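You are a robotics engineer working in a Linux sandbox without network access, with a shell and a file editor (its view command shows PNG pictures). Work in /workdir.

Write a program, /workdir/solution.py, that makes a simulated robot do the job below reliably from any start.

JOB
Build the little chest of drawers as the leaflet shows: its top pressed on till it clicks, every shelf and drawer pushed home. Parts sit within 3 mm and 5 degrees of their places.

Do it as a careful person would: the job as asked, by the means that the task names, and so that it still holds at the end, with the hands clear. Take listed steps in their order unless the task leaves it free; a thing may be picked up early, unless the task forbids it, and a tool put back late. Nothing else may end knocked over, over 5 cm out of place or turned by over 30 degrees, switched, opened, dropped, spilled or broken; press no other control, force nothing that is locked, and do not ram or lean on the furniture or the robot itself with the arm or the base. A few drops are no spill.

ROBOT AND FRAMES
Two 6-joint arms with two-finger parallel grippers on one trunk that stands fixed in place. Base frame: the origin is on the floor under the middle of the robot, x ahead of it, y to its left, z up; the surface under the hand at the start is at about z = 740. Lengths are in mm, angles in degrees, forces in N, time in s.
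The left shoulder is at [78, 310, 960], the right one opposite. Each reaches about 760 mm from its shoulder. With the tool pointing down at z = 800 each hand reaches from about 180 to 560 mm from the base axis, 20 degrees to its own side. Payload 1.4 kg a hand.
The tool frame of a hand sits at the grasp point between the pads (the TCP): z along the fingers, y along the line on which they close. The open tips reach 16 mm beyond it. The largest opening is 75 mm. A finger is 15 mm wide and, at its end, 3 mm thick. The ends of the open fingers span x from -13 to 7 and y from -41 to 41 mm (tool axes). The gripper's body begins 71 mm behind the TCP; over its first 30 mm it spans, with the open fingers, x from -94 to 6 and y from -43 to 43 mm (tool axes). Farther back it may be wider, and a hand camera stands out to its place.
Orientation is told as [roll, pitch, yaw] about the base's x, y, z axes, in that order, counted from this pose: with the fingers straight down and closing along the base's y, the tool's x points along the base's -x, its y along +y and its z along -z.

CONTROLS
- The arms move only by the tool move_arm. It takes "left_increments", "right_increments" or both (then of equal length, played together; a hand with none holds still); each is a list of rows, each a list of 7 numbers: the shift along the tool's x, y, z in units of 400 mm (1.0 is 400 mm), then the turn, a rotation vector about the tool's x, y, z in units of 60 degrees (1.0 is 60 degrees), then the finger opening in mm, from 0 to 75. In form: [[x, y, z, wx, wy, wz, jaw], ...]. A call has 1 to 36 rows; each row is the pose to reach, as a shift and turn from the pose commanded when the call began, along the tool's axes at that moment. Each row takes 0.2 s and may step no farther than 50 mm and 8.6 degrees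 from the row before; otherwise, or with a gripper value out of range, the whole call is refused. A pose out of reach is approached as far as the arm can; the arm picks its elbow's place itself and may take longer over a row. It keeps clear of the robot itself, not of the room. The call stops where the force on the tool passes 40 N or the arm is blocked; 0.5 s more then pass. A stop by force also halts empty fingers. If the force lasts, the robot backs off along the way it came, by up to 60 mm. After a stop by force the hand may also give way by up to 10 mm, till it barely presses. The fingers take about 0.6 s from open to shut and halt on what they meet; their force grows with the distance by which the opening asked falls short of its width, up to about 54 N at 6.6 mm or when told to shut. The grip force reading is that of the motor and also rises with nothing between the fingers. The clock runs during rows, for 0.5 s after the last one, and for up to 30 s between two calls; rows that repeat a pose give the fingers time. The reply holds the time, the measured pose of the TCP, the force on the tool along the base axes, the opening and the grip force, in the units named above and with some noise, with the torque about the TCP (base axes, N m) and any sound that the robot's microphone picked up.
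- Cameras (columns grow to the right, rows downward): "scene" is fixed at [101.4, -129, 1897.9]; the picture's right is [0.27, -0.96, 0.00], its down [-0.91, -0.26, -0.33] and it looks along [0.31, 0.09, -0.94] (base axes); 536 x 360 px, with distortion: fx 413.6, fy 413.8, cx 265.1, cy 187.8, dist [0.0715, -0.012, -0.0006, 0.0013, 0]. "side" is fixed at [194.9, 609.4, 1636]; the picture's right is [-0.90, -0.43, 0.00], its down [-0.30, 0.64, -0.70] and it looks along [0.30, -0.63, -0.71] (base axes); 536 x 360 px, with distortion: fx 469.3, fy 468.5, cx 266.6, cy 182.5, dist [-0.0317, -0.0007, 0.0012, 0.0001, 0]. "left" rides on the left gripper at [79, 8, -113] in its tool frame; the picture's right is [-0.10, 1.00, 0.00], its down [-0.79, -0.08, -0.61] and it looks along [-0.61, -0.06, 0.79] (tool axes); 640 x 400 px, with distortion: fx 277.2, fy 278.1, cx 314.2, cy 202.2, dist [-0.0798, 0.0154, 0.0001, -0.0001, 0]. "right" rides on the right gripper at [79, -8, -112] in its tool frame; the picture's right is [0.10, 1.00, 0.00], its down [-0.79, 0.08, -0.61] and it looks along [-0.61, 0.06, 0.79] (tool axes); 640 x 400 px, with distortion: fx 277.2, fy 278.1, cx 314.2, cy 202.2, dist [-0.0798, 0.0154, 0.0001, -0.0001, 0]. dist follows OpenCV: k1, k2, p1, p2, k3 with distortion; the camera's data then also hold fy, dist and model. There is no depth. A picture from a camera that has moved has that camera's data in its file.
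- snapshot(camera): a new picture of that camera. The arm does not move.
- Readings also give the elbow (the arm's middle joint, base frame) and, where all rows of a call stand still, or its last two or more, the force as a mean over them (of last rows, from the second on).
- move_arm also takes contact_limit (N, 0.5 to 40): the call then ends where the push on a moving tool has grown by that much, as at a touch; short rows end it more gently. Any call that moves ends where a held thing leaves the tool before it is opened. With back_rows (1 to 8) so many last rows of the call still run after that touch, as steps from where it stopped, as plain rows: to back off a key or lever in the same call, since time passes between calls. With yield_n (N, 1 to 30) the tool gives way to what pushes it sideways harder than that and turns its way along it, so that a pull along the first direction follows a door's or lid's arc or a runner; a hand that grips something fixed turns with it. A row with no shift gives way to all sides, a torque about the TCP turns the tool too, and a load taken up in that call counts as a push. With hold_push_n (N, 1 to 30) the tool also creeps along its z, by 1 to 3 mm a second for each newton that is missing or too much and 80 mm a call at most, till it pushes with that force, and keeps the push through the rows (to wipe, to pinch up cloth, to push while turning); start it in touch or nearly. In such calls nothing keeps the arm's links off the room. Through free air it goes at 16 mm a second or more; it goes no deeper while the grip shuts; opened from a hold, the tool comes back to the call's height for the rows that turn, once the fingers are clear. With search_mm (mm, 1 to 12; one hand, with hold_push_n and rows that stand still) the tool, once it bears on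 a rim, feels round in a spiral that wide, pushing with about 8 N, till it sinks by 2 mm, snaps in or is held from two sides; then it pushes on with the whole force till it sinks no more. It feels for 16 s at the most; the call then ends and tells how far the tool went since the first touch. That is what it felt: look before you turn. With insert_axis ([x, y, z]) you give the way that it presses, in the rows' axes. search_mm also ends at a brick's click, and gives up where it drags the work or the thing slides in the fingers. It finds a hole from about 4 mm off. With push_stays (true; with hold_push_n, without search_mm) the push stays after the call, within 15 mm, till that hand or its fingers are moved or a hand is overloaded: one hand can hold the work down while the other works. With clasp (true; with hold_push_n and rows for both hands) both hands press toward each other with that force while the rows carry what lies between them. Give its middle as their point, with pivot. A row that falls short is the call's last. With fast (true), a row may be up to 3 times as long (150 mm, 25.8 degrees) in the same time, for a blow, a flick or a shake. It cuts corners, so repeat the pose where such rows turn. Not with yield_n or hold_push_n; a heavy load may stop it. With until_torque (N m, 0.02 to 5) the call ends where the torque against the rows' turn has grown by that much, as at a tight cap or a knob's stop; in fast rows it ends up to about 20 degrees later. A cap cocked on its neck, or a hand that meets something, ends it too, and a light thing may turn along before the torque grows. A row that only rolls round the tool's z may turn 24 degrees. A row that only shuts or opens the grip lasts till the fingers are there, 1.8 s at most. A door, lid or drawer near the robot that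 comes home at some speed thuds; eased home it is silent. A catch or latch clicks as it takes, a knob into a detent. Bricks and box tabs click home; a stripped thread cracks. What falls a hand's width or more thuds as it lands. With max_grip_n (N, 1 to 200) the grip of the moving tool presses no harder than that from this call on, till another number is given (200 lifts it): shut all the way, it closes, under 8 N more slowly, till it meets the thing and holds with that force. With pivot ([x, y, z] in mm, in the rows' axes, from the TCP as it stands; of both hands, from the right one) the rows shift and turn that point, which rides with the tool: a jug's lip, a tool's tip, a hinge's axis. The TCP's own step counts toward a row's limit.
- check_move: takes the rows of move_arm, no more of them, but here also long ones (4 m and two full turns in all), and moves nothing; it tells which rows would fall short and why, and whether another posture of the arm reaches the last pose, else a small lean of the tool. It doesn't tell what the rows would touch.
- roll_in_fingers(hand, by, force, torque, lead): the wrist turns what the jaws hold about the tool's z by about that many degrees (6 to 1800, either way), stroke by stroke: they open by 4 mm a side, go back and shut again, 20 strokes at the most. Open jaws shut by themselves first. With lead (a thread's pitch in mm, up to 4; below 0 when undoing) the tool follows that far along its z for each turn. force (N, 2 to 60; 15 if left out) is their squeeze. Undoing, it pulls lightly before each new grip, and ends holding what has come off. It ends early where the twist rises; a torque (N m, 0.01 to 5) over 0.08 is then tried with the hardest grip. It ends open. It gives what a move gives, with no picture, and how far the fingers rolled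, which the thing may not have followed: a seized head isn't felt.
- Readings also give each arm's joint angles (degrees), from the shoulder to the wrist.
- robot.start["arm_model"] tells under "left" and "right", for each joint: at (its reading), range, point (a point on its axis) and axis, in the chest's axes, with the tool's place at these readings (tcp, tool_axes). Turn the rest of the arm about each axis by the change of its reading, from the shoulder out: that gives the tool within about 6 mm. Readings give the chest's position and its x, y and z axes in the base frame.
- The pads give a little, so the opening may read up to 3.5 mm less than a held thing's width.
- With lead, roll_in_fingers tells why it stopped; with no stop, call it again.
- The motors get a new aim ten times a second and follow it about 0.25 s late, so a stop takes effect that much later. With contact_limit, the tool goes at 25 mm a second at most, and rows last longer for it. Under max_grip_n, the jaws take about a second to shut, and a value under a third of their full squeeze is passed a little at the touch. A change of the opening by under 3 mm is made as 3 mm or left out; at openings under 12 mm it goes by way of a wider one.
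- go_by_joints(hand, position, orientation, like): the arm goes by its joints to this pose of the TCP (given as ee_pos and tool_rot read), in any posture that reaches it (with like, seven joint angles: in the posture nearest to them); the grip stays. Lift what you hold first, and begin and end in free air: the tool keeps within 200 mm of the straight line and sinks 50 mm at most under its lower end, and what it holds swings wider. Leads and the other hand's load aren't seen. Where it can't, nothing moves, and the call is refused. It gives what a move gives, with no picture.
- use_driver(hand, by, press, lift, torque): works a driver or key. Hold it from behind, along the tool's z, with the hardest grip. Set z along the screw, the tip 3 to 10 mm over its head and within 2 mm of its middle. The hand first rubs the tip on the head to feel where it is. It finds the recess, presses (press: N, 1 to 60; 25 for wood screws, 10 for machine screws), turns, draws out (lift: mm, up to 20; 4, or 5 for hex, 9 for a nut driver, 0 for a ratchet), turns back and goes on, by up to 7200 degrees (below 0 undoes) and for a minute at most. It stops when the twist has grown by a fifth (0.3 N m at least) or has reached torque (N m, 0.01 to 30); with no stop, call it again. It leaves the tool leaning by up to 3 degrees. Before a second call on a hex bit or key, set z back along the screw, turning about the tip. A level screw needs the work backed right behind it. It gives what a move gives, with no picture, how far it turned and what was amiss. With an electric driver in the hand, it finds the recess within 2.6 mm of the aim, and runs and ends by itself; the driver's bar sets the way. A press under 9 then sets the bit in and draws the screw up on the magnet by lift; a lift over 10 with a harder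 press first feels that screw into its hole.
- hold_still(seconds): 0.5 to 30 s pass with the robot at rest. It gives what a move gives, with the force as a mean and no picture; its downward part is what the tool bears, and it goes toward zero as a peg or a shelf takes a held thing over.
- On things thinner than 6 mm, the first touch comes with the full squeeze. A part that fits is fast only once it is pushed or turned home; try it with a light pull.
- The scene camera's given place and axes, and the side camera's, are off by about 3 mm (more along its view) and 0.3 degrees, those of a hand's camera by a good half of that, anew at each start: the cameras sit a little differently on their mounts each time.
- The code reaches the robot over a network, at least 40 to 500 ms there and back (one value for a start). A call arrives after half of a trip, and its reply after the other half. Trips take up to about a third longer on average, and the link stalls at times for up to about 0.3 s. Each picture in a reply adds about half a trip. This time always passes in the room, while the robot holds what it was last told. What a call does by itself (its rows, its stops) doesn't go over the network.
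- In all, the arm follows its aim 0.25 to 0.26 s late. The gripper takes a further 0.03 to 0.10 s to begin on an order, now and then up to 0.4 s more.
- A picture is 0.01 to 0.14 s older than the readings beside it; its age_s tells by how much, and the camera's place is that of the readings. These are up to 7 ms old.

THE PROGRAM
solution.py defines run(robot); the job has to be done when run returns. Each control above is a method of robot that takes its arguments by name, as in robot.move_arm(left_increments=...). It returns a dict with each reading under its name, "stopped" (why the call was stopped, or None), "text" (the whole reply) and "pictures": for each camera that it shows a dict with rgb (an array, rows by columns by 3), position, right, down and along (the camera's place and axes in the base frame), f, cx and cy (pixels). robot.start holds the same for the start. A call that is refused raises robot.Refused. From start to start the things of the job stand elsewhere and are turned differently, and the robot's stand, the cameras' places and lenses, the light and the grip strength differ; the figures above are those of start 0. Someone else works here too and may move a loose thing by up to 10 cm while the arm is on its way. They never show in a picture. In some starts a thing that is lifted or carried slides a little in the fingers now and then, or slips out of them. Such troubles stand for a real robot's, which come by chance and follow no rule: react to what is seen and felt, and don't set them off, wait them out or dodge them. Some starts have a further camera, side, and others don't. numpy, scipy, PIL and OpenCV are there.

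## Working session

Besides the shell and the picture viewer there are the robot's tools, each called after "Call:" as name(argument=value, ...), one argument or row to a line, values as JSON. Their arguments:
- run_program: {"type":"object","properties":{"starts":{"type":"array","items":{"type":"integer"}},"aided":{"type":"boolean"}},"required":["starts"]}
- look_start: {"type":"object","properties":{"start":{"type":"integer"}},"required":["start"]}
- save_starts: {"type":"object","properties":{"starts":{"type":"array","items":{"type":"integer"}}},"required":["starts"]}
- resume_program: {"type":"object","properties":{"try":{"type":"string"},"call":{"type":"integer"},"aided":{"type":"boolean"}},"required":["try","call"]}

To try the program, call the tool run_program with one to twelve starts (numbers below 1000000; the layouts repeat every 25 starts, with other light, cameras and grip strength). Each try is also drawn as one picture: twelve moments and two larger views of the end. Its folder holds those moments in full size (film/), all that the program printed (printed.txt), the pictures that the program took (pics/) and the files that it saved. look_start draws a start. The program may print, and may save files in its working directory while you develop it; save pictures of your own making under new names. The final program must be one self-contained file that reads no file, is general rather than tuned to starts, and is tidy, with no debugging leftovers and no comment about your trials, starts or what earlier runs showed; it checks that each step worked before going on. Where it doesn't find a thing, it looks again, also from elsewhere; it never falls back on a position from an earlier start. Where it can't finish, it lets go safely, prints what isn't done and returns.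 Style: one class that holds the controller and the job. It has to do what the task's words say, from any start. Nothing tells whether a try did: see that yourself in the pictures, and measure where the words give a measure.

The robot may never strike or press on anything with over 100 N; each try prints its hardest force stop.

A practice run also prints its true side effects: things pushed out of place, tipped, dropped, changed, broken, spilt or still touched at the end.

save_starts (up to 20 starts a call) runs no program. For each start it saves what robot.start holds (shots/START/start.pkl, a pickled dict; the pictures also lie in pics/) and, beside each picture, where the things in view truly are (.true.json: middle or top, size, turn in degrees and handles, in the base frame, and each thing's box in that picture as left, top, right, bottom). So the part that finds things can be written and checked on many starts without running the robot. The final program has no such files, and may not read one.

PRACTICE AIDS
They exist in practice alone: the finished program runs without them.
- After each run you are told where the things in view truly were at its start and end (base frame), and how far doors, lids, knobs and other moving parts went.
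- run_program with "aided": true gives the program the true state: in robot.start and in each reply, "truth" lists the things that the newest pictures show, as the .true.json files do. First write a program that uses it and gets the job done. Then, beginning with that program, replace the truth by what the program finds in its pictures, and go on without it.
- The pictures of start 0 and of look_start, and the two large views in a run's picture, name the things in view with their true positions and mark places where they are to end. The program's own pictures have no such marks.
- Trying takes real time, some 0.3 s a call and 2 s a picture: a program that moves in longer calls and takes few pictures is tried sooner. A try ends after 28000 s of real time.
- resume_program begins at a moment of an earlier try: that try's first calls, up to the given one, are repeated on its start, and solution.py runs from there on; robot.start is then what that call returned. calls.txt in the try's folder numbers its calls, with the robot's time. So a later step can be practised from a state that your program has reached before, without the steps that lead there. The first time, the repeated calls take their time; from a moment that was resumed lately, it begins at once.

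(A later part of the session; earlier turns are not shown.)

```bash
cd /workdir; cat s/b_pictures.py; cat tmp/h2.py; cat tmp/h3.py; cat tmp/h2252.py
```

```text
# ---------------------------------------------------------------- pictures

def camera_pose(picture):
    u, _, vt = np.linalg.svd(np.c_[picture["right"], picture["down"], picture["along"]])
    return pose(u @ vt, picture["position"])


def make_view(name, picture):
    rgb = np.asarray(picture["rgb"], np.float32) / 255
    grey = rgb.mean(2)
    return SimpleNamespace(
        name=name, rgb=rgb, size=np.array(rgb.shape[1::-1]), given=camera_pose(picture),
        channels=np.dstack([grey, .7 * (rgb[..., 0] - rgb[..., 2]), 1.5 * (rgb[..., 1] - grey)]),
        focal=np.array([picture["f"], picture.get("fy", picture["f"])]),
        centre=np.array([picture["cx"], picture["cy"]]), dist=np.array(picture.get("dist", np.zeros(5)), float))


def pixels(view, points):
    """Pixel positions of points in the camera's frame."""
    flat = points[..., :2] / np.maximum(points[..., 2:], 1)
    x, y = flat[..., :1], flat[..., 1:]
    r2 = np.minimum(x * x + y * y, 3)
    k1, k2, p1, p2, k3 = view.dist
    skewed = np.concatenate([2 * p1 * x * y + p2 * (r2 + 2 * x * x), p1 * (r2 + 2 * y * y) + 2 * p2 * x * y], -1)
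    return (flat * (1 + r2 * (k1 + r2 * (k2 + r2 * k3))) + skewed) * view.focal + view.centre


def in_picture(view, points):
    uv = pixels(view, points)
    ahead = (points[..., 2] > 20) & (np.linalg.norm(points[..., :2], axis=-1) < 1.7 * points[..., 2])
    return ahead & (uv > 3).all(-1) & (uv < view.size - 4).all(-1)


def from_above(camera, points, steepness=.3):
    """Whether the view of these points is steep enough to make out what lies there."""
    return unit(camera[:3, 3] - points)[..., 2] > steepness


def sample(image, uv):
    return cv2.remap(image, uv.astype(np.float32), None, cv2.INTER_LINEAR, borderMode=cv2.BORDER_REPLICATE)


def edge_profiles(view, ends, reach):
    """Contrast across stretches of edge, in half pixels up to reach on either side of them."""
    normal = unit(ends[:, 1] - ends[:, 0]) @ [[0, 1], [-1, 0]]
    offsets = np.arange(-2 * reach - 4, 2 * reach + 5) / 2
    spots = ends[:, :1] + np.linspace(0, 1, 5)[:, None] * (ends[:, 1:] - ends[:, :1])
    grid = spots[:, :, None] + offsets[:, None] * normal[:, None, None]
    values = sample(view.channels, grid.reshape(len(ends), -1, 2)).reshape(len(ends), 5, -1, 3).mean(1)
    slope = np.linalg.norm(gaussian_filter1d(values, 1.4, axis=1, order=1), axis=2) * 2
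    return (slope / (gaussian_filter1d(values[..., 0], 12, axis=1) + .15))[:, 4:-4]


def nearest_peaks(contrast, reach):
    """Offset and trust of the best edge near the middle of each profile."""
    inner = contrast[:, 1:-1]
    offsets = np.arange(inner.shape[1]) / 2 - reach + .5
    peaks = np.where((inner > contrast[:, :-2]) & (inner >= contrast[:, 2:]), inner, 0)
    best = (peaks * np.exp(-.5 * (offsets / (.6 * reach)) ** 2)).argmax(1)
    rows = np.arange(len(best))
    before, height, after = (contrast[rows, best + k] for k in range(3))
    fine = np.clip(.25 * (before - after) / np.minimum(before - 2 * height + after, -1e-6), -.5, .5)
    return offsets[best] + fine, peaks[rows, best] ** 2 / (height ** 2 + .05 ** 2)


def best_shift(contrast, effect, spread, blur, random):
    """Cross-entropy search for the shift whose effect lays most stretches on edges."""
    score = contrast / (contrast + .1)
    score = gaussian_filter1d(score, 2 * blur, axis=1) - gaussian_filter1d(score, 8 * blur + 4, axis=1)
    middle, rows = score.shape[1] // 2, np.arange(len(score))
    mean, covariance = np.zeros(effect.shape[1]), np.eye(effect.shape[1]) * spread ** 2
    for count in (1500, 500, 400, 300, 300, 200):
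        shifts = mean + random.standard_normal((count, len(mean))) @ root(covariance).T
        shifts[0] = mean
        index = np.clip((2 * shifts @ effect.T + middle + .5).astype(int), 0, 2 * middle)
        elite = shifts[np.argsort(.1 * (shifts ** 2).sum(1) - score[rows, index].sum(1))[:25]]
        mean, covariance = elite.mean(0), 1.2 * np.atleast_2d(np.cov(elite.T)) + .03 * covariance
    return mean


def colour_match(rgb, colour):
    """From -1 to 1: how well pixels show the named colour."""
    red, green, blue = np.moveaxis(rgb + .015, -1, 0)
    warm, yellow = (red - green) / (red + green), (green - blue) / (green + blue)
    margin = {"blue": -(warm + yellow) / 2 - .07, "yellow": np.minimum(yellow - .24, .3 - warm), "red": warm - .29,
              "brown": np.minimum(warm - .06, np.minimum(.33 - warm, .3 - yellow)),
              "wood": np.minimum((green - .42) / 2, np.minimum(.16 - warm, .26 - yellow))}[colour]
    return np.clip(margin / .05, -1, 1)


def outline_evidence(view, ends, size):
    """Above zero where the picture has edges all along an outline that is size pixels wide, else below."""
    shifts = np.array(list(product(np.linspace(-size / 12, size / 12, 5), repeat=2)))
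    contrast = edge_profiles(view, (ends + shifts[:, None, None]).reshape(-1, 2, 2), 1).max(1).reshape(len(shifts), -1)
    score = np.average(contrast / (contrast + .05), 1, np.linalg.norm(ends[:, 1] - ends[:, 0], axis=1)).max()
    return np.clip((score - np.clip(.76 - .009 * size, .5, .7)) / .1, -1, 1) * np.clip(size / 15, .5, 2)


def face_template(kind, yaw, step):
    """Edge directions and area of a part's upper face, as seen from above."""
    shape, height = SHAPES[kind], FACE_HEIGHT[kind]
    turn = at(yaw=yaw)
    half = (np.abs(apply(turn, shape.corners)).max(0)[:2] / step + 2).astype(int)
    template = np.zeros((*(2 * half + 1), 3), np.float32)
    for a, b in apply(turn, shape.edges[(np.abs(shape.edges[..., 2] - height) < .1).all(1)]):
        spots = np.linspace(a, b, int(np.linalg.norm(b - a) / step) + 2)[:, :2]
        across = 2 * np.arctan2(b[0] - a[0], a[1] - b[1])
        np.add.at(template, tuple((spots / step + half).round().astype(int).T), (np.cos(across), np.sin(across), 0))
    template /= np.linalg.norm(template, axis=2).sum()
    grid = np.stack(np.meshgrid(*[np.arange(-h, h + 1) * step for h in half], [0], indexing="ij"), -1)[:, :, 0]
    corners = shape.corners[shape.corners[:, 2] == height]
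    beyond = (np.abs(apply(inv(turn), grid)) - corners.max(0))[..., :2].max(-1)
    template[..., 2] = (beyond < 0) / (beyond < 0).sum() * .5
    return template, half


def edge_tensor(channels):
    """The doubled angle of the gradient at each pixel, as a vector that is near unit length on a clear edge."""
    smooth = cv2.GaussianBlur(channels, None, .8)
    first, second = np.gradient(smooth, axis=(0, 1)) / (cv2.blur(smooth[..., 0], (9, 9))[..., None] + .15)
    tensor = np.dstack([(first * first - second * second).sum(2), 2 * (first * second).sum(2)])
    return tensor / (np.linalg.norm(tensor, axis=2, keepdims=True) + .06 ** 2)


SIGHT_LINES = np.array([at(yaw=137.5 * k, pitch=np.arcsin((k + .5) / 200 - 1) / DEG)[:3, 0] for k in range(400)])


@cache
def aspects(kind):
    """What shows of a part along each sight line: 80 stretches of edge, 40 points of its faces, and their area."""
    shape, centre = SHAPES[kind], middle(kind)
    counts = (np.linalg.norm(shape.edges[:, 1] - shape.edges[:, 0], axis=1) / 3).astype(int) + 1
    spots = np.vstack([np.linspace(a, b, 2 * count + 1)[1::2] for (a, b), count in zip(shape.edges, counts)])
    ways = np.repeat((shape.edges[:, 1] - shape.edges[:, 0]) / counts[:, None], counts, 0)
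    screen, found = lattice((-120, 120, -120, 120), 5), []
    for line in SIGHT_LINES:
        eye = centre + 400 * line
        rays = screen @ np.linalg.svd(line[None])[2][1:] - 400 * line
        depth = first_hit(shape, eye, rays, 0)
        seen, hit = np.flatnonzero(first_hit(shape, eye, spots - eye, -.03) > .999), np.flatnonzero(depth < np.inf)
        edge, face = (index[np.linspace(0, len(index) - 1, count).astype(int)]
                      for index, count in ((seen, 80), (hit, 40)))
        found.append((np.vstack([spots[edge], eye + depth[face, None] * rays[face]]) - centre,
                      ways[edge] * len(seen) / 80, 25 * len(hit)))
    return [np.array(column, np.float32) for column in zip(*found)]


def evidence(kind, frames, view, blur):
    """How well the unexplained edges and colours of a view bear out each of these poses of a part's middle."""
    tensor = cv2.GaussianBlur(view.clues[..., :2], None, blur) * max(blur / 1.3, 1)
    tensor /= np.maximum(np.linalg.norm(tensor, axis=2, keepdims=True), 1)
    local = (inv(view.camera) @ frames).astype(np.float32)
    turns, places = local[:, :3, :3].transpose(0, 2, 1), local[:, None, :3, 3]
    line = ((places @ local[:, :3, :3])[:, 0] @ SIGHT_LINES.T).argmin(1)
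    points, ways, areas = (column[line] for column in aspects(kind))
    points = points @ turns + places
    uv = pixels(view, points)
    values = sample(np.dstack([tensor, view.clues[..., 2:]]), uv)
    values *= (in_picture(view, points) & (points[..., 2] < values[..., 3] + 5))[..., None]
    right, down = np.moveaxis(pixels(view, points[:, :80] + ways @ turns) - uv[:, :80], -1, 0)
    length = np.hypot(right, down) + 1e-6
    edges = (values[:, :80, 0] * (right ** 2 - down ** 2) - 2 * values[:, :80, 1] * right * down) / length
    areas = areas * (view.focal[0] / np.linalg.norm(places[:, 0], axis=1)) ** 2
    return (edges - .3 * length * (values[:, :80, 3] > 0)).sum(1) + values[:, 80:, 2].mean(1) * areas / 30


import sys; sys.path.insert(0,'/workdir'); sys.path.insert(0,'/workdir/tmp')
from off import *
import core_old
n=0
for f in sorted(glob.glob('runs/*/hunt_*.pkl'))[int(sys.argv[1])::2]:
    h=pickle.load(open(f,'rb')); b=ChestBuilder.__new__(ChestBuilder); b.__dict__.update(pickle.loads(h['state']))
    for t in b.things: t.shape=SHAPES[t.kind]
    d=b.things[h['thing']]
    if d.kind not in RACK_SLOTS: continue
    for v in h['views']: v.clues=v.clues.astype(np.float32)
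    o=f[5:-4]+' '+d.kind
    for name,cls in (('old',core_old.ChestBuilder),('new',ChestBuilder))*2:
        b.random=np.random.default_rng(n); n+=1; r=cls.fallen_pose(b,d,h['views'],h['centre'])
        o+=' | %s %s %.0f'%(name,apply(r,middle(d.kind)).astype(int),sum(evidence(d.kind,(r@at(*middle(d.kind)))[None],v,.8)[0] for v in h['views']))
    print(o,flush=True)
import sys; sys.path.insert(0,'/workdir'); sys.path.insert(0,'/workdir/tmp')
from h2252 import *
b,d,views=make(); print('board',b.board.local[:2,3],'left side',apply(b.place(b.uprights[2]),middle('left side')))
r=b.fallen_pose(d,views,apply(d.local,middle(d.kind))[:2]); d.fallen=False; b.put(d,None,r,2,2); ims=[]
for n in ('140_left','145_left','152_right'):
    f='runs/043_start2252/pics/'+n; b.robot.pic=dict(json.load(open(f+'.json')),rgb=np.array(Image.open(f+'.png').convert('RGB')))
    for a in b.arms: a.joints=b.solve(a,[tool_at(170,a.side*460,1010,a.side*20,5)])[0][0]
    a=b.left if 'left' in n else b.right; a.joints=b.solve(a,[camera_pose(b.robot.pic)@inv(a.mount)])[0][0]; v=b.look(a)
    print(n,d.shown,'%.2f'%d.support,apply(d.local,middle(d.kind)).round()); ims.append(overlay(b,v,1.3,(130,100,430,360)))
cv2.imwrite('tmp/a.png',np.hstack(ims))
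import sys; sys.path.insert(0,'/workdir'); sys.path.insert(0,'/workdir/tmp')
from off import *
from PIL import Image
import core_old
def make():
    b=ChestBuilder.__new__(ChestBuilder); b.__dict__.update(pickle.loads(open(glob.glob('runs/044_start2252/ck_s4_*')[0],'rb').read()))
    for t in b.things: t.shape=SHAPES[t.kind]
    b.robot=Fake(None); d=b.uprights[1]; d.fallen=True; b.put(d,None,at(z=70)@b.place(d),0,0); b.let_move(b.plinth,5,3); b.let_move(b.top,3,2)
    park={a.hand:b.solve(a,[tool_at(170,a.side*460,1010,a.side*20,5)])[0][0] for a in b.arms}
    views=[]
    for n in ('138_scene','140_left','143_left','145_left'):
        f='runs/043_start2252/pics/'+n; b.robot.pic=dict(json.load(open(f+'.json')),rgb=np.array(Image.open(f+'.png').convert('RGB')))
        for a in b.arms: a.joints=park[a.hand]; a.gap=75
        if 'left' in n:
            b.left.joints=b.solve(b.left,[camera_pose(b.robot.pic)@inv(b.left.mount)])[0][0]; v=b.look(b.left)
        else: v=b.snapshot('scene'); b.fit(v,b.tracked())
        views.append(b.with_clues(v,d))
    return b,d,views
if __name__=='__main__':
  b,d,views=make(); c=apply(d.local,middle(d.kind))[:2]
  for name,cls in (('old',core_old.ChestBuilder),('new',ChestBuilder)):
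    for k in range(2 if name=='old' else 6):
        b.random=np.random.default_rng(k); t=time.time(); r=cls.fallen_pose(b,d,views,c+b.random.normal(0,15,2))
        print(name,apply(r,middle(d.kind)).round(),round(heading(r)),r[2,:3],'score %.0f'%sum(evidence(d.kind,(r@at(*middle(d.kind)))[None],v,.8)[0] for v in views),'%.0fs'%(time.time()-t),flush=True)
```

```bash
cd /workdir; cat s/f_hands.py
```

```text
    # ------------------------------------------------------------ finding

    def merit(self, arm, tools, points, room, ignore=(), give=0):
        """Up to 15: how easily the arm reaches each pose while these points of the tool keep their room."""
        tools = np.array(tools)
        merits = np.minimum(self.reach_margin(arm, tools), 15)
        reached = merits > 0
        merits[reached] = np.minimum(merits[reached], 15 * self.clearance(points, tools[reached], ignore, give) / room)
        return merits

    def choose(self, merits):
        """The first option that serves well enough; after a mishap the best one, and after more any good one."""
        chance = self.random.uniform(.5 if self.mishaps > 1 else 1, 1, len(merits))
        return np.argmax(np.minimum(merits, 15 if self.mishaps else 8) * chance)

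    def watch(self, arm, frame, yaws, leans=(42, 32, 22), distances=(290, 350)):
        """Looks at a frame's origin from the first of these sides that suits, if any does, and gives the view."""
        tools = np.array([frame @ tool_at(0, 0, 0, yaw, lean) @ at(*-(EYE + distance * GAZE))
                          for yaw, lean, distance in product(yaws, leans, distances)])
        gaps = self.arm_gap(arm, self.solve(arm, tools)[0])
        merits = np.minimum(self.merit(arm, tools, hand_points(75), 30), gaps / 3)
        if merits.max() > 3 and not arm.load:
            self.travel(arm, tools[np.minimum(merits, 8).argmax()], 75)
            return self.look(arm)
        return None

    def look_down_on(self, arm, thing):
        self.park(self.other(arm))
        self.watch(arm, at(*apply(self.place(thing), middle(thing.kind))), np.multiply((-20, 10, -50, 40), arm.side),
                   (20, 5, 35), (210, 260, 310))

    def scan(self):
        """Looks for the lost things with the fixed camera."""
        for arm in self.arms:
            self.park(arm)
        view = self.snapshot("scene")
        self.fit(view, self.tracked())
        self.search_all(view)
        return view

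    def hunt(self, thing):
        """Looks from several sides around the place where a thing was last known, and finds it in any pose."""
        last, fallen = thing.local, thing.fallen
        centre = apply(last, middle(thing.kind))[:2] + self.random.normal(0, 15 * self.mishaps, 2)
        views, looker = [self.with_clues(self.scan(), thing)], None
        for arm in self.arms:
            self.park(self.other(arm))
            for yaws in ((30, 15, 45), (-75, -90, -60), (-20, -35, -5)):
                view = self.watch(arm, at(*centre, BOARD_TOP + 20), np.multiply(yaws, arm.side), (15, 0, 30),
                                  (250, 300))
                if view and view.trusted and not thing.known and not self.search(view, thing):
                    views, looker = views + [self.with_clues(view, thing)], arm
            if len(views) > 3 or thing.known:
                break
        if not looker or thing.known:
            return
        thing.fallen, thing.tumbled, thing.knob, thing.rim = False, True, 0, 0
        self.put(thing, None, self.fallen_pose(thing, views, centre), 2, 2)
        self.look_down_on(looker, thing)
        if thing.support < .4:
            thing.known, thing.fallen, thing.local = False, fallen, last

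    def locate(self, thing):
        """Looks for a lost thing with the fixed camera, around its last place, and then all over the board."""
        if not (thing.known or thing.fallen):
            self.scan()
        if not thing.known and seen_before(thing) and len(self.family(thing)) == 1:
            self.hunt(thing)
        for arm in (self.right, self.left):
            for spot in TOURS[arm.hand]:
                goal = self.board.local @ tool_at(*spot)
                needless = thing.known or thing.fallen or arm.load
                if not needless and self.merit(arm, [goal], hand_points(75), 40)[0] > 8:
                    self.park(self.other(arm))
                    self.travel(arm, goal)
                    self.search_all(self.look(arm))
        if not thing.known:
            raise RuntimeError(f"the {thing.kind} is not to be found")

    def face(self, thing, yaw):
        """Of the ways to regard a symmetric thing, takes one that is right side up and near a heading."""
        self.locate(thing)
        centre = at(*middle(thing.kind))
        ways = thing.local @ centre @ FLIPS[:4 if thing.kind in ("shelf", "back") else 2] @ inv(centre)
        best = np.argmax(2 * ways[:, 2, 2] + ways[:, :3, 0] @ at(yaw=yaw)[:3, 0])
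        if best and not thing.parent:
            self.put(thing, None, ways[best], 1, 1)

    # ------------------------------------------------------------ taking and leaving

    def grip_merits(self, arm, thing, choices, frame, targets=()):
        """How well each grip serves for taking a thing at a pose and for bringing it to its targets."""
        tools, merits = np.array([grip.tool for grip in choices]), np.full(len(choices), 15.)
        skipped = self.family(self.board)[1:] if thing.parent is self.board else [thing]
        but_top = [other for other in self.things if other is not self.top or other is thing or not other.parent]
        for opening, way in product({grip.opening for grip in choices}, (0, 45)):
            these = np.array([grip.opening == opening for grip in choices]) & (merits > 0)
            if these.any():
                poses, points = backed_off(thing.kind, frame @ tools[these], way), hand_points(opening)
                merits[these] = np.min([merits[these], self.merit(arm, poses, points, 6, skipped, 5),
                                        3 + self.clearance(points, poses, but_top, 40) / 3], 0)
        for target in targets:
            merits = np.minimum(merits, self.reach_margin(arm, target @ tools))
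        return np.minimum(merits, 15 * np.array([grip.worth for grip in choices]))

    def confirm(self, arm, thing):
        """Looks whether a thing is still where it was."""
        before = self.place(thing)
        self.look(arm)
        if not thing.known or max(apart(before, self.place(thing))) > 15:
            thing.fallen = not thing.known and self.mishaps > 0
            raise RuntimeError(f"the {thing.kind} is not where it was")

    @staticmethod
    def check_grip(thing, before, leeway=(10, 7)):
        if holder(thing) and (np.array(apart(before, thing.local)) > leeway).any():
            raise RuntimeError(f"the {thing.kind} has slid in the fingers")

    def square(self, arm):
        """The pads centre what hangs freely between them and turn it square; in their plane it stays as it is."""
        error = inv(arm.grip) @ inv(self.place(arm.load)) @ self.tool(arm)
        squared = twisted(np.r_[error[:3, 3], rotvec(error[:3, :3])] * (1, 0, 1, 0, 1, 0))
        self.put(arm.load, arm, inv(arm.grip @ squared), .6, .4)
        self.let_move(arm.load, 1.1, 1.2)

    def grasp(self, arm, thing, grip):
        """Closes the fingers on a thing."""
        self.park(self.other(arm))
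        self.travel(arm, backed_off(thing.kind, self.place(thing) @ grip.tool, 60), grip.opening)
        self.confirm(arm, thing)
        self.work_with(arm, np.zeros(3))
        self.settle(arm, backed_off(thing.kind, self.place(thing) @ grip.tool, 32), 2.5, 1)
        self.confirm(arm, thing)
        self.settle(arm, self.place(thing) @ grip.tool, 1.8, 2)
        self.set_jaw(arm, 0, 6)
        if abs(arm.gap + 1 - grip.width) > 3.5 or arm.gap < 1.2:
            self.set_jaw(arm, grip.opening)
            self.let_move(thing, 3, 3)
            raise RuntimeError(f"the fingers missed the {thing.kind}")
        arm.load, arm.grip, arm.opening, arm.width = thing, grip.tool, grip.opening, arm.gap
        self.square(arm)

    def carry(self, arm, *frames, **manner):
        """Moves the held thing in straight lines through these poses."""
        self.move(arm, *[frame @ inv(arm.load.local) for frame in frames], **manner)

    def lift(self, arm, thing, grip):
        """Takes a thing up. A panel goes so high that it clears the rack even if it slides in the fingers."""
        self.grasp(arm, thing, grip)
        rises = [35] if thing.kind in FACE_HEIGHT else [45, 100, 80, 60]
        reached = self.reach_margin(arm, [at(z=rise) @ self.tool(arm) for rise in rises]) > 0
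        rise = max(np.array(rises)[reached], default=rises[0])
        self.carry(arm, at(z=rise) @ self.place(thing), step=35 if thing.kind in FACE_HEIGHT else 15)

    def release(self, arm, parent=None, opening=None):
        thing = arm.load
        arm.load, arm.lead = None, np.zeros(6)
        self.put(thing, parent, inv(self.place(parent)) @ self.place(thing), 1.5, 1.5)
        self.follow(arm, [arm.joints] * 2, (0, 0))
        self.set_jaw(arm, opening or arm.opening)

    def set_down(self, arm, frame):
        thing, grip = arm.load, inv(arm.load.local)
        above = at(z=6 if thing.kind in FACE_HEIGHT else 26) @ frame
        self.travel(arm, at(z=19) @ above @ grip)
        if thing.known:
            self.confirm(arm, thing)
            self.work_with(arm, np.zeros(3))
            self.settle(arm, above @ inv(thing.local), 2.5, 2)
        self.carry(arm, at(z=-3) @ frame, step=5)
        self.release(arm, opening=None if thing.known else 75)
        self.move(arm, backed_off(thing.kind, self.tool(arm), 50), step=20)
        self.look(arm)

    def free_stages(self, thing):
        """The free places for gripping a thing anew, and their worth: most where the hand that fits it gets at it."""
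        hand, choices = FITTING_GRIPS[thing.kind]
        stages = self.board.local @ np.array(STAGES[thing.kind])
        beneath = [self.board, *self.shelves] if thing is self.top else [self.board]
        stages = stages[self.clearance(SKINS[thing.kind], stages, [thing, *beneath]) > 8]
        merits = [self.grip_merits(self.arms[HANDS.index(hand)], thing, choices, stage).max() for stage in stages]
        return stages, np.where(np.array(merits) > 6, 1, .3)

    def resting_places(self, arm):
        """The stages, and spare places for the held thing as it hangs, with their merits."""
        thing = arm.load
        stages, worths = self.free_stages(thing)
        rest = RESTS[np.argmax(RESTS[:, 2, :3] @ self.place(thing)[2, :3])]
        rest = at(z=-apply(rest, thing.shape.corners)[:, 2].min()) @ rest
        racked = [other for other in self.things if other.parent is self.board and thing.kind in RACK_SLOTS]
        spare = self.board.local @ np.array(SPARE_PLACES) @ rest
        spare = spare[self.clearance(SKINS[thing.kind], at(z=4) @ spare, give=5) > 8]
        frames = np.concatenate([stages, spare])
        tools = frames @ inv(thing.local)
        merits = np.minimum(*[self.merit(arm, at(z=rise) @ tools, hand_points(arm.opening), 6, racked, 5)
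                              for rise in (3, 25)])
        return frames, np.minimum(merits, 10) * np.r_[worths, np.full(len(spare), .1)]

    def lay_aside(self, arm, least=0):
        """Sets the held thing down on the best place in reach, and tells whether there was one of that merit."""
        frames, merits = self.resting_places(arm)
        if merits.max(initial=0) > least:
            self.park(self.other(arm))
            self.set_down(arm, frames[self.choose(np.where(merits > least, merits / 1.25, 0))])
        elif not least:
            raise RuntimeError(f"there is no room to lay the {arm.load.kind} down")
        return not arm.load

    def pick_up(self, thing):
        """Lifts a thing with either hand, by a grip with which it can be staged or passed on if there is one."""
        hand, fitting = FITTING_GRIPS[thing.kind]
        stages, worths = self.free_stages(thing)
        options = []
        for choices in (MOVING_GRIPS.get(thing.kind), all_grips(thing.kind)):
            for arm in self.arms * bool(choices):
                merits = np.minimum(self.grip_merits(arm, thing, choices, self.place(thing)), 10)
                for number in np.argsort(-merits, kind="stable")[:min((merits > 0).sum(), 60)]:
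                    grip, future = choices[number], [2]
                    if thing.kind not in FACE_HEIGHT:
                        future += [10 * (arm.hand != hand and hands_apart(grip.tool, grip.opening, fitting[0]) > 2)]
                    elif len(stages):
                        future += list(np.minimum(self.reach_margin(arm, at(z=15) @ stages @ grip.tool), 10) * worths)
                    options.append((min(merits[number], max(future)) + .05 * merits[number], arm, grip))
            if max([option[0] for option in options], default=0) > 3 and self.mishaps < 3:
                break
        if not options:
            for arm in self.arms:
                self.look_down_on(arm, thing)
            raise RuntimeError(f"no hand can get at the {thing.kind}")
        _, arm, grip = options[self.choose(np.array([option[0] for option in options]) * .75)]
        self.lift(arm, thing, grip)

    def hand_over(self, giver):
        """Passes the held thing to the other hand, by a grip that is as near as may be to the one for fitting it."""
        thing, taker, held = giver.load, self.other(giver), inv(giver.load.local)
        hand, fitting = FITTING_GRIPS[thing.kind]
        choices = [grip for grip in fitting * (taker.hand == hand) if hands_apart(held, giver.opening, grip) > 2]
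        if not choices:
            spare = [grip for grip in all_grips(thing.kind) if hands_apart(held, giver.opening, grip) > 4]
            panel_in_hand = thing.kind not in FACE_HEIGHT
            worths = [grip.worth + (hands_apart(grip.tool, grip.opening, fitting[0]) > 3) * panel_in_hand
                      + .3 * self.random.random() for grip in spare]
            choices = [spare[number] for number in np.argsort(worths)[::-1][:8]]
        frames = jostled(np.array([at(330, 0, 890)] * 1500), 25, 150, self.random) @ at(*-middle(thing.kind))
        frames[0] = at(330, 0, 870)
        giving = self.merit(giver, frames @ held, self.moving_points(giver), 40)
        frames, giving = frames[giving > 3], giving[giving > 3]
        if not (choices and len(frames)):
            raise RuntimeError(f"the {thing.kind} cannot be passed on")
        theirs, merits = self.arm_balls(giver, self.solve(giver, frames @ held)[0])[:, None, :6], []
        for grip in choices:
            ours = self.arm_balls(taker, self.solve(taker, frames @ grip.tool)[0])[:, :6, None]
            taking = [self.merit(taker, frames @ grip.tool @ at(z=-way), PALM_SKIN[::4], 40) for way in (0, 60)]
            merits.append(np.min([giving, *taking, (np.linalg.norm(ours - theirs, axis=-1).min((1, 2)) - 90) / 3,
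                                  self.reach_margin(giver, frames @ held @ at(z=-70)) + 3], 0))
        number, best = np.divmod(self.choose(np.ravel(merits)), len(frames))
        if merits[number][best] < 1:
            raise RuntimeError(f"the {thing.kind} cannot be passed on")
        self.park(taker)
        self.travel(giver, frames[best] @ held)
        grip = thing.local
        self.watch(taker, at(*apply(self.place(thing), middle(thing.kind)), heading(self.tool(giver))),
                   (90, -90, 70, -70, 110, -110, 50, -50, 130, -130), (50, 35, 15))
        self.check_grip(thing, grip)
        self.grasp(taker, thing, choices[number])
        giver.load = None
        self.set_jaw(giver, min(giver.opening + 10, 75))
        self.move(giver, self.tool(giver) @ at(z=-70))
        self.look(giver)

    def free_hands(self, thing):
        """Lays down whatever else the hands hold, and the thing too if it is not known how it hangs."""
        for arm in self.arms:
            if arm.load and not (arm.load is thing and thing.known):
                self.lay_aside(arm)

    def serves(self, arm, choices, targets):
        """Whether the hand holds its load by about one of these grips, and has the reach and room for its targets."""
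        tool = inv(arm.load.local)
        distance, angle = min((apart(tool, grip.tool) for grip in choices), key=sum)
        tools = np.array(targets) @ tool
        roomy = self.clearance(hand_points(arm.opening), tools).min() > 4 or (distance < 8 and angle < 8)
        return distance < 70 and angle < 32 and roomy and self.reach_margin(arm, tools).min() > 0

    def obtain(self, thing, targets):
        """Gets a part into the hand that fits it, by a grip that serves for that, and gives that arm."""
        hand, choices = FITTING_GRIPS[thing.kind]
        arm, stale = self.arms[HANDS.index(hand)], self.mishaps in (2, 4)
        self.free_hands(thing)
        for _ in range(9):
            if arm.load and not stale and self.serves(arm, choices, targets):
                return arm
            stale = False
            if holder(thing):
                if not (thing.kind in FACE_HEIGHT and self.lay_aside(holder(thing), 2)):
                    self.hand_over(holder(thing))
                continue
            self.locate(thing)
            if thing.kind in FACING:
                self.face(thing, FACING[thing.kind])
            merits = self.grip_merits(arm, thing, choices, self.place(thing), targets)
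            if merits.max() > 3:
                self.lift(arm, thing, choices[self.choose(merits)])
            else:
                self.pick_up(thing)
        raise RuntimeError(f"the {thing.kind} cannot be gripped for fitting")

    # ------------------------------------------------------------ fitting

    def chest(self):
        if not self.plinth.known:
            raise RuntimeError("the chest is not where it was")
        return self.plinth.local

    def offset(self, thing, seat, point=(0, 0, 0)):
        """How far a point of a thing is from its place, along the axes of its seat in the chest."""
        return apply(inv(self.chest() @ seat) @ self.place(thing), point) - point

    def look_both(self, arm, thing):
        """Looks with both hands, and gives the share of a thing's edges that fit."""
        marks, grip = [], thing.local
        for looker in (arm, self.other(arm)):
            self.look(looker)
            marks.append((thing.shown, thing.shown * thing.support))
        self.check_grip(thing, grip, (25, 20))
        shown, fitting = np.sum(marks, 0)
        return (fitting + 3) / (shown + 6)

    def feed(self, arm, seat, stops, sway=(0, 0, 0, 0), force=(0, 0, 0), grip=None):
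        """Leads a thing, trembling and swaying, through stops: a pose in its seat's frame and the rows to it.

        The grip is the tool's pose as seen from the thing; it is needed for one that is only pushed.
        """
        last, frames = stops[0][0], []
        for stop, rows in stops:
            frames += [between(last, stop, k / rows) for k in range(1, rows + 1)]
            last = stop
        waves = np.sin(np.outer(np.arange(len(frames)), 2 * np.pi / np.array([5, 7, 5, 12]))) * sway
        frames = [at(*wave) @ frame for wave, frame in zip(waves, frames)] + frames[-1:] * 3
        grip = inv(arm.load.local) if grip is None else grip
        path = self.joint_path(arm, self.chest() @ seat @ np.array(frames) @ grip)
        self.follow(arm, path, np.r_[np.full(len(waves), 2.1), 1.4, .9, 0],
                    np.outer(np.r_[np.linspace(0, 1, len(waves)), 1, .5, 0], force))
        self.let_move(self.plinth, .7, .4)
        if arm.load and not arm.load.guided:
            self.let_move(arm.load, .7, 1)

    def align(self, arm, seat, tip, within):
        """Brings the tip of the held thing to its place at a seat, going by the cameras."""
        for attempt in range(5):
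            self.settle(arm, self.chest() @ seat @ inv(arm.load.local), np.min(within), 2 if attempt else 1)
            self.look_both(arm, arm.load)
            if np.linalg.norm(self.offset(arm.load, seat, tip) / within) < 1:
                break

    def try_entry(self, arm, seat, plan, scatter):
        """Lines the held thing up, feeds it in and tells whether it went."""
        aim = seat @ at(*np.cross(plan.way, self.random.normal(0, scatter, 3)) + 1.5 * scatter * plan.way)
        self.align(arm, aim @ plan.stops[0][0], plan.tips[0], plan.within)
        self.feed(arm, aim, plan.stops, plan.sway)
        self.look_both(arm, arm.load)
        return (np.abs(self.offset(arm.load, seat @ plan.goal, plan.tips)) < plan.fits).all()

    def feed_on(self, arm, seat, plan):
        """Feeds the held thing deeper, as far as the hand has room, and tells whether it followed."""
        stops = np.array([at(*plan.way * way) @ plan.goal for way in np.arange(0, -plan.way @ plan.goal[:3, 3], 3)])
        room = self.clearance(hand_points(arm.opening), self.chest() @ seat @ stops @ inv(arm.load.local))
        count = max((np.minimum.accumulate(room) > 5).sum(), 1)
        arm.load.guided = True
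        self.feed(arm, seat, [(plan.goal, 1), (stops[count - 1], count)], plan.wiggle)
        self.look_both(arm, arm.load)
        return self.offset(arm.load, seat @ stops[count - 1], plan.tips[0]) @ plan.way > -10

    def withdraw(self, arm, seat, plan):
        """Draws the held thing straight out of its seat."""
        depth, clear = self.offset(arm.load, seat) @ plan.way, plan.stops[0][0][:3, 3] @ plan.way - 3
        rows = int(abs(depth - clear) / 5) + 4
        arm.load.guided = False
        self.feed(arm, seat, [(at(*plan.way * depth), 1), (at(*plan.way * clear), rows)])
        self.square(arm)

    def insert(self, arm, seat, plan, watched, yaws):
        """Brings the held thing into its seat while the other hand watches a point of the chest."""
        thing = arm.load
        self.park(self.other(arm))
        grip = thing.local
        self.travel(arm, self.chest() @ seat @ at(*plan.standoff) @ plan.stops[0][0] @ inv(grip))
        self.look(arm)
        self.watch(self.other(arm), self.chest() @ at(*watched), yaws)
        self.check_grip(thing, grip)
        self.work_with(arm, apply(thing.local, plan.tips[0]), self.chest()[:3, :3] @ plan.way)
        for attempt in range(6):
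            entered = self.try_entry(arm, seat, plan, min(.3 * attempt, 1))
            if entered and (not plan.wiggle or self.feed_on(arm, seat, plan)):
                return
            self.withdraw(arm, seat, plan)
        raise RuntimeError(f"the {thing.kind} does not go in")

    def verify(self, arm, thing, seat, tolerance):
        """Looks whether a part that was let go has come to sit in its place."""
        results = []
        for local in (seat, thing.local):
            self.put(thing, self.plinth, local, (1.2, 1.2, 2), 1)
            results.append((self.look_both(arm, thing), self.belief()))
            if results[-1][0] > .55:
                break
        support, belief = max(results, key=lambda result: result[0])
        self.restore(belief)
        if support < .3:
            self.put(thing, None, self.place(thing), 3, 3)
            self.look_both(arm, thing)
        if support < .3 or (np.abs(self.offset(thing, seat, thing.shape.corners)) > tolerance).any():
            raise RuntimeError(f"the {thing.kind} does not sit in its place")
        self.put(thing, self.plinth, seat, .4, .3)

    def press(self, arm, force):
        """Builds up a force where the hand stands, and eases it off again. The arm's guard may end this early."""
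        shares = np.r_[np.linspace(0, 1, int(np.linalg.norm(force) / 3) + 3), 1, 1]
        try:
            self.follow(arm, [arm.joints] * len(shares), np.ones(len(shares)), np.outer(shares, force))
            self.follow(arm, [arm.joints] * len(shares), np.zeros(len(shares)), np.outer(shares[::-1], force))
        except RuntimeError:
            if not arm.load:
                raise

    def touched_depth(self, arm, thing, seat):
        """Where a shelf or drawer is if the fingertips touch its front, counted from its seat."""
        edge = apply(inv(self.chest() @ seat) @ self.tool(arm), FINGER_EDGE)
        return edge[(edge[:, 2] > 0) & (edge[:, 2] < thing.shape.high[2]), 0].max(initial=-200) + thing.shape.high[0]

    def push_home(self, thing, seat):
        """Pushes with the fingertips in short, rising strokes: pressed down, the part would jam and shove the chest."""
        arm, tool, depth = self.left, pusher(thing.kind, seat), self.offset(thing, seat)[0]
        self.travel(arm, self.chest() @ seat @ at(depth - 28) @ tool, 32)
        self.work_with(arm, np.zeros(3), self.chest()[:3, 0])
        self.look(arm)
        self.settle(arm, self.chest() @ seat @ at(depth - 9, 0, -1) @ tool, 2, 2)
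        rise = 0
        for _ in range(14):
            before, aim = depth, depth + 20 if depth < -16 else 6
            self.feed(arm, seat, [(inv(self.chest() @ seat) @ self.tool(arm) @ inv(tool), 1), (at(depth - 6, 0, -1), 5),
                                  (at(aim, 0, 1.5 + rise - depth / 16), 9)], grip=tool)
            self.put(thing, self.plinth, seat @ at(max(depth, self.touched_depth(arm, thing, seat))), (1.5, .6, .6), .5)
            self.let_move(self.plinth, 1, .5)
            self.look(self.right)
            depth = max(depth, self.touched_depth(arm, thing, seat))
            if aim == 6 and depth > (.5 if depth > before + 1 else -2):
                break
            rise = min(rise + 3, 6) if depth < before + 6 and aim < 6 else 0
        self.put(thing, self.plinth, seat @ at(min(depth, 1)), (1, .4, .4), .3)
        self.move(arm, self.chest() @ seat @ at(min(depth, 0) - 45) @ tool, step=20)
        self.let_move(self.plinth, 1.5, .7)
        if self.look_both(arm, thing) < .25 or depth < -2:
            raise RuntimeError(f"the {thing.kind} is not home")
```

View /workdir/runs/043_start2256/film.png

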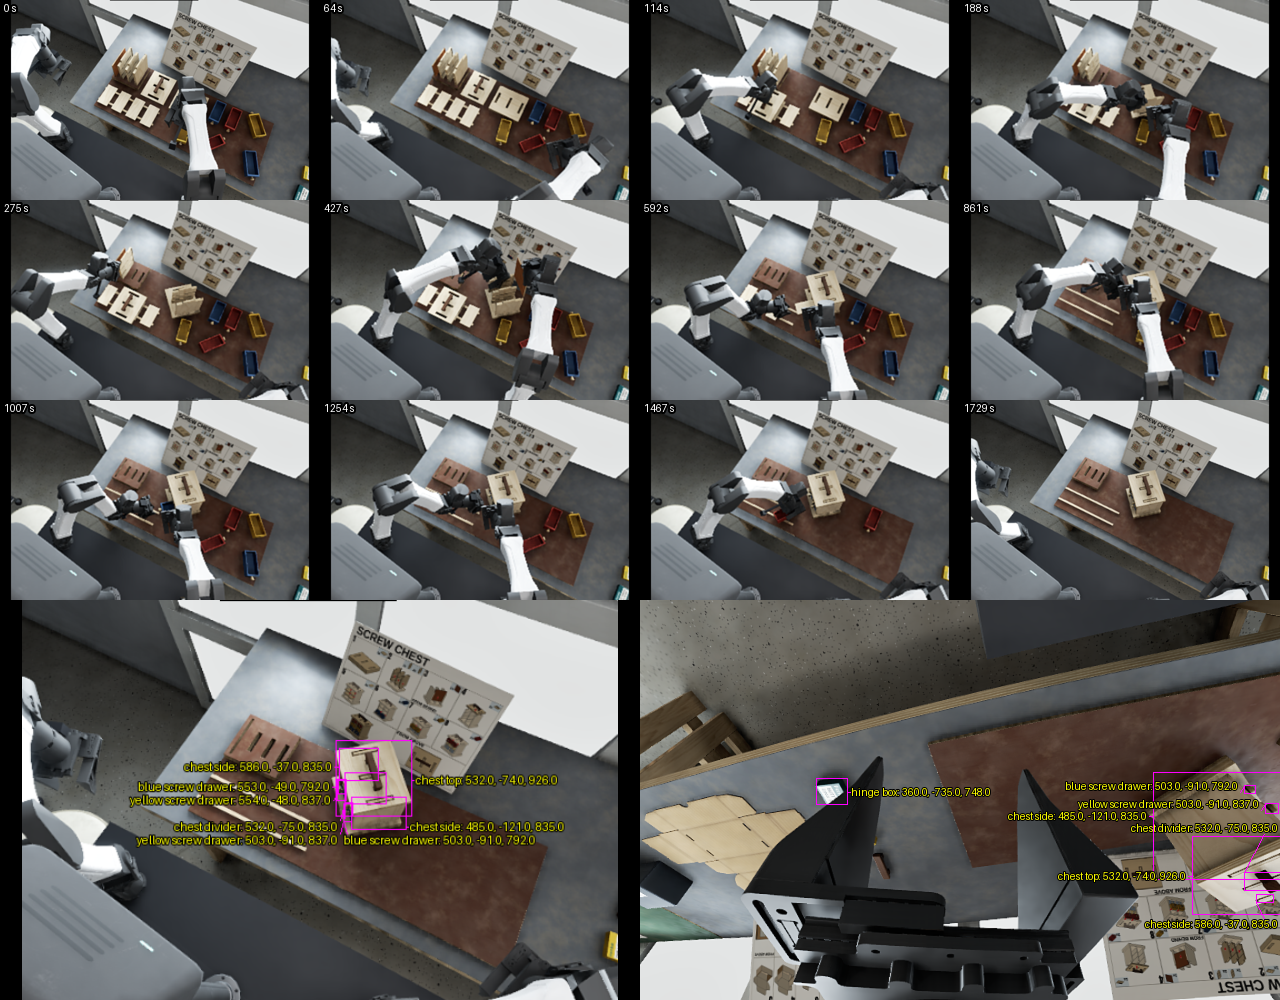

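```bash
cd /workdir; for r in 2256 2257; do ls runs/043_start$r | head -20; cat runs/043_start$r/printed.txt | tail -5; ls runs/043_start$r/pics | wc -l; ls runs/043_start$r/film; done; cat s/g_job.py; cat mont.py
```

```text
calls.txt
film
film.png
pics
printed.txt
solution.py
730
00_0s.png
01_64s.png
02_114s.png
03_188s.png
04_275s.png
05_427s.png
06_592s.png
07_861s.png
08_1007s.png
09_1254s.png
10_1467s.png
11_1729s.png
calls.txt
film
film.png
pics
printed.txt
solution.py
While trying to set the plinth, the plinth slipped.
674
00_0s.png
01_58s.png
02_117s.png
03_179s.png
04_285s.png
05_450s.png
06_740s.png
07_913s.png
08_1131s.png
09_1398s.png
10_1725s.png
11_2091s.png

    # ------------------------------------------------------------ the job

    def stash_top(self):
        """Lays the top on the shelves, where the right hand reaches it. That makes room for the chest."""
        top = self.top
        self.free_hands(top)
        for _ in range(5):
            if not holder(top):
                self.face(top, -90)
                self.pick_up(top)
            if self.lay_aside(holder(top), 2):
                return
            self.hand_over(holder(top))
        raise RuntimeError("the top does not get out of the way")

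    def choose_site(self):
        """A place for the chest that is clear of the other parts and that both arms can work at."""
        sites = np.array([self.board.local @ at(u, v, 0, yaw)
                          for yaw in (-45, -40, -50, -35) for u in (64, 76, 86) for v in range(150, -40, -10)])
        rim = SKINS["plinth"][SKINS["plinth"][:, 2] == PLINTH_HEIGHT]
        merits = 1.5 * self.clearance(rim, sites, [self.plinth])
        for hand, poses in WORK_POSES.items():
            for tool in poses:
                merits = np.minimum(merits, self.reach_margin(self.arms[HANDS.index(hand)], sites @ tool))
        return sites[merits.argmax()]

    def place_plinth(self):
        arm, plinth, site = self.right, self.plinth, self.choose_site()
        if not arm.load:
            self.face(plinth, heading(site))
            merits = self.grip_merits(arm, plinth, PLINTH_GRIPS, plinth.local, [site])
            if merits.max() < 0:
                raise RuntimeError("the right hand cannot get at the plinth")
            self.grasp(arm, plinth, PLINTH_GRIPS[self.choose(merits)])
        shifted = pose(self.place(plinth)[:3, :3], site[:3, 3])
        self.carry(arm, at(z=5) @ self.place(plinth), at(z=5) @ shifted, at(z=5) @ site, step=20)
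        self.carry(arm, at(z=-3) @ site)
        self.release(arm, opening=58)
        self.put(plinth, None, at(*plinth.local[:2, 3], BOARD_TOP, heading(plinth.local)), .4, .15)
        self.let_move(plinth, 2.5, 2.5)
        self.move(arm, at(z=50) @ self.tool(arm), step=20)
        self.look(arm)
        distance, angle = apart(plinth.local, site)
        if not plinth.known or distance > 12 or angle > 6:
            raise RuntimeError("the plinth did not get to its place")

    def stand_upright(self, upright, seat):
        arm = self.obtain(upright, [self.chest() @ seat @ at(z=z) for z in (0, 60)])
        self.insert(arm, seat, UPRIGHT_ENTRY, apply(seat, (0, 0, 96)), (90, 75, 60, 105))
        for force in (2, 3, 4, 5):
            self.feed(arm, seat, [(at(-1, 0, 6), 1), (at(), 4), (at(), 6)], (1, 1, 0, 1.5), (0, 0, -force))
            self.look_both(arm, upright)
            if self.offset(upright, seat)[2] < 4:
                break
        self.release(arm, self.plinth)
        self.move(arm, self.tool(arm) @ at(z=-50), step=20)
        self.verify(arm, upright, seat, (5, 5, 3))

    def fit_back(self, back, seat):
        if back.parent is self.plinth:
            self.grasp(self.right, back, BACK_GRIPS[0])
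            self.withdraw(self.right, seat, BACK_ENTRY)
        arm = self.obtain(back, [self.chest() @ seat @ at(z=22) @ BACK_ENTRY.stops[0][0]])
        arm.opening = 22
        self.insert(arm, seat, BACK_ENTRY, (61, 0, 160), (0, -15, 15, -30))
        self.release(arm, self.plinth)
        self.move(arm, self.tool(arm) @ at(z=-50), step=20)
        self.verify(arm, back, seat, (5, 5, 8))

    def fit_top(self):
        arm, top, seat = self.right, self.top, TOP_SEAT
        if not self.clicked():
            if top.parent is self.plinth:
                self.put(top, None, self.place(top), 3, 3)
            self.obtain(top, [self.chest() @ at(z=25) @ seat])
            self.insert(arm, seat, TOP_ENTRY, (0, 0, 150), (0, -15, 15, -30))
            for force in range(18, 40, 3):
                if not self.clicked():
                    self.press(arm, (0, 0, -force))
            if not self.clicked():
                raise RuntimeError("the top does not click")
        if arm.load:
            self.release(arm, self.plinth)
            self.move(arm, self.tool(arm) @ at(z=-50), step=20)
        self.verify(arm, top, seat, 6)

    def clicked(self):
        """Whether the top has snapped on, and not popped off since."""
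        return self.heard.rfind("snap") > self.heard.rfind("pop")

    def slide_in(self, thing, seat):
        """Feeds a shelf or drawer in as far as the hand has room, and pushes it home."""
        arm = self.left
        if thing.parent is not self.plinth:
            self.obtain(thing, [self.chest() @ seat @ at(x) for x in (-160, -60)])
            plan = SHELF_ENTRY if thing.kind == "shelf" else DRAWER_ENTRIES[thing.colour]
            self.insert(arm, seat, plan, apply(seat, (-85, 0, 15)), (90, 75, 60, 105))
            self.release(arm, self.plinth)
            self.put(thing, self.plinth, seat @ at(self.offset(thing, seat)[0]), (2, .5, .6), .6)
            self.move(arm, at(*self.chest()[:3, :3] @ (-65, 0, 5)) @ self.tool(arm), step=20)
            if self.look_both(arm, thing) < .25:
                self.put(thing, None, self.place(thing), 3, 3)
                self.look_both(arm, thing)
                raise RuntimeError(f"the {thing.kind} did not stay in")
        else:
            self.watch(self.right, self.chest() @ seat @ at(-85, 0, 15), (90, 75, 60, 105))
        self.push_home(thing, seat)

    def inspect(self, seats):
        """Looks from both sides whether the shelves and drawers have stayed home, and pushes those that have not."""
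        for thing, seat in seats:
            self.put(thing, self.plinth, seat, (1.1, .3, .3), .2)
        doubted = set(range(len(seats)))
        for arm, yaws in ((self.left, (-25, -15, -35, 0)), (self.right, (45, 55, 35, 65))):
            self.park(self.other(arm))
            self.watch(arm, self.chest() @ at(-60, 0, 90), yaws, (45, 35, 25), (200, 240, 280))
            doubted &= {number for number, (thing, _) in enumerate(seats) if thing.support < .35}
        for number, (thing, seat) in enumerate(seats):
            if self.offset(thing, seat)[0] < -1.5 or (number in doubted and thing.kind == "drawer"):
                self.put(thing, self.plinth, seat @ at(-5), (2, .3, .3), .2)
                self.slide_in(thing, seat)

    def steps(self):
        """The leaflet's steps, each as a name, a method and its arguments."""
        yield "look the parts over", self.survey
        yield "lay the top aside", self.stash_top
        yield "set the plinth", self.place_plinth
        for upright, y in zip(self.uprights, (-PITCH, 0, PITCH)):
            yield f"stand the {upright.kind}", self.stand_upright, upright, at(0, y, PLINTH_HEIGHT)
        yield "slide the back down", self.fit_back, self.back, BACK_SEAT
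        yield "press the top on", self.fit_top
        self.shelves.sort(key=lambda shelf: shelf.local[1, 3])
        seats = [(shelf, at(0, y, PLINTH_HEIGHT + z + .5))
                 for shelf, (z, y) in zip(self.shelves, product(GROOVES, (-33, 33)))]
        seats += [(drawer, at(0, y, PLINTH_HEIGHT + DRAWER_FLOORS[drawer.colour] + .4))
                  for drawer, y in zip(self.drawers, (-33, 33) * 3)]
        for thing, seat in seats:
            yield f"slide a {thing.colour} {thing.kind} in", self.slide_in, thing, seat
        yield "check the chest", self.inspect, seats

    def recover(self):
        """Draws the hands back into free air after a mishap."""
        for arm in self.arms:
            try:
                if self.clearance(self.moving_points(arm), self.tool(arm)[None])[0] < 10:
                    self.move(arm, at(z=30) @ self.tool(arm) if arm.haven is None else arm.haven, step=20)
            except RuntimeError as trouble:
                print(f"While backing off, {trouble}.")
            self.get_in_step(arm)

    def take_stock(self):
        """Finds what has been lost from sight, so that it is not run into."""
        for arm in self.arms:
            if arm.load and not arm.load.known:
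                self.lay_aside(arm)
        for thing in self.things:
            if thing.fallen or self.mishaps == 2:
                self.locate(thing)
        if not all(thing.known for thing in self.things):
            self.scan()
        self.locate(self.plinth)

    def attempt(self, name, step, *arguments):
        for self.mishaps in range(8):
            try:
                if self.board.known:
                    self.take_stock()
                if "pop" in self.heard and not self.clicked():
                    self.fit_top()
                step(*arguments)
                return True
            except (RuntimeError, ValueError) as trouble:
                print(f"While trying to {name}, {trouble}.")
                self.recover()
        return False

    def let_go(self, arm, patient):
        """Takes a hand away. What it holds is put down or, failing that, lowered as far as there is room and let go."""
        if arm.load and patient:
            self.lay_aside(arm)
        elif arm.load:
            tools = np.array([at(z=-way) @ self.tool(arm) for way in range(0, 300, 5)])
            room = np.minimum(self.clearance(self.moving_points(arm), tools) - 2, self.reach_margin(arm, tools))
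            self.move(arm, tools[max((np.minimum.accumulate(room) > 0).sum() - 1, 0)], step=15)
            self.release(arm, opening=75)
            self.move(arm, self.tool(arm) @ at(z=-50), step=20)
        self.park(arm)

    def build(self):
        for name, *step in self.steps():
            if not self.attempt(name, *step):
                print(f"Not done: {name}, and all that follows.")
                break
        for patient, arm in product((True, True, False, False), self.arms):
            try:
                self.let_go(arm, patient)
            except RuntimeError as trouble:
                print(f"While clearing the {arm.hand} hand, {trouble}.")
                self.recover()
import sys, cv2, numpy as np
def mont(files, out, cols=3, scale=1.0, labels=None):
    ims=[cv2.imread(f) if isinstance(f,str) else f for f in files]
    ims=[cv2.resize(i,None,fx=scale,fy=scale,interpolation=cv2.INTER_CUBIC if scale>1 else cv2.INTER_AREA) for i in ims]
    h=max(i.shape[0] for i in ims); w=max(i.shape[1] for i in ims)
    rows=(len(ims)+cols-1)//cols
    M=np.zeros((rows*h,cols*w,3),np.uint8)
    for k,i in enumerate(ims):
        r,c=divmod(k,cols); M[r*h:r*h+i.shape[0],c*w:c*w+i.shape[1]]=i
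        l=labels[k] if labels else (files[k][-30:] if isinstance(files[k],str) else str(k))
        cv2.putText(M,l,(c*w+3,r*h+14),0,0.45,(0,0,255),1)
    cv2.imwrite(out,M)
if __name__=='__main__':
    mont(sys.argv[4:],sys.argv[1],int(sys.argv[2]),float(sys.argv[3]))
```

```bash
cd /workdir; for r in 2256 2257; do awk '{print $1,$2,$3,$4,$5}' runs/043_start$r/calls.txt | awk '{t=$2+0; if (t>430 && t<660) print}' | grep -i snap | tr '\n' ';' | cut -c1-1500; echo; head -3 runs/043_start$r/calls.txt | cut -c1-200; done
```

```text
207 430.2 s snapshot ;210 443.1 s snapshot ;211 443.3 s snapshot ;213 450.7 s snapshot ;214 450.9 s snapshot ;218 455.2 s snapshot ;219 455.4 s snapshot ;222 465.4 s snapshot ;224 469.2 s snapshot ;230 484.5 s snapshot ;232 489.6 s snapshot ;234 492.9 s snapshot ;235 493.1 s snapshot ;237 496.1 s snapshot ;238 496.2 s snapshot ;240 502.5 s snapshot ;241 502.7 s snapshot ;249 519.9 s snapshot ;250 520.1 s snapshot ;255 530.7 s snapshot ;257 534.2 s snapshot ;262 545.1 s snapshot ;264 550.0 s snapshot ;266 553.4 s snapshot ;267 553.5 s snapshot ;269 556.5 s snapshot ;270 556.6 s snapshot ;273 562.3 s snapshot ;274 562.5 s snapshot ;277 568.2 s snapshot ;278 568.3 s snapshot ;281 577.9 s snapshot ;282 578.5 s snapshot ;284 580.9 s snapshot ;285 581.5 s snapshot ;289 586.3 s snapshot ;290 586.9 s snapshot ;292 591.6 s snapshot ;296 602.5 s snapshot ;298 606.9 s snapshot ;300 611.3 s snapshot ;302 615.6 s snapshot ;304 620.0 s snapshot ;306 624.4 s snapshot ;308 625.9 s snapshot ;309 626.8 s snapshot ;312 635.5 s snapshot ;314 639.5 s snapshot ;319 650.7 s snapshot ;321 655.5 s snapshot ;323 659.1 s snapshot ;324 659.3 s snapshot ;

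1 0.8 s go_by_joints
2 2.5 s move_arm
3 3.3 s go_by_joints
164 432.8 s snapshot ;165 433.6 s snapshot ;169 439.4 s snapshot ;170 440.2 s snapshot ;173 450.8 s snapshot ;175 455.4 s snapshot ;181 479.0 s snapshot ;183 487.4 s snapshot ;185 491.8 s snapshot ;190 502.7 s snapshot ;193 515.6 s snapshot ;195 521.5 s snapshot ;197 526.0 s snapshot ;198 526.7 s snapshot ;201 540.9 s snapshot ;202 541.6 s snapshot ;204 550.2 s snapshot ;205 550.9 s snapshot ;209 556.9 s snapshot ;210 557.6 s snapshot ;213 569.8 s snapshot ;215 574.3 s snapshot ;220 588.5 s snapshot ;222 594.4 s snapshot ;224 598.9 s snapshot ;225 599.6 s snapshot ;227 606.9 s snapshot ;228 607.6 s snapshot ;238 633.5 s snapshot ;239 634.3 s snapshot ;242 643.7 s snapshot ;244 648.1 s snapshot ;

1 1.0 s go_by_joints
2 5.9 s move_arm
3 7.1 s go_by_joints
```

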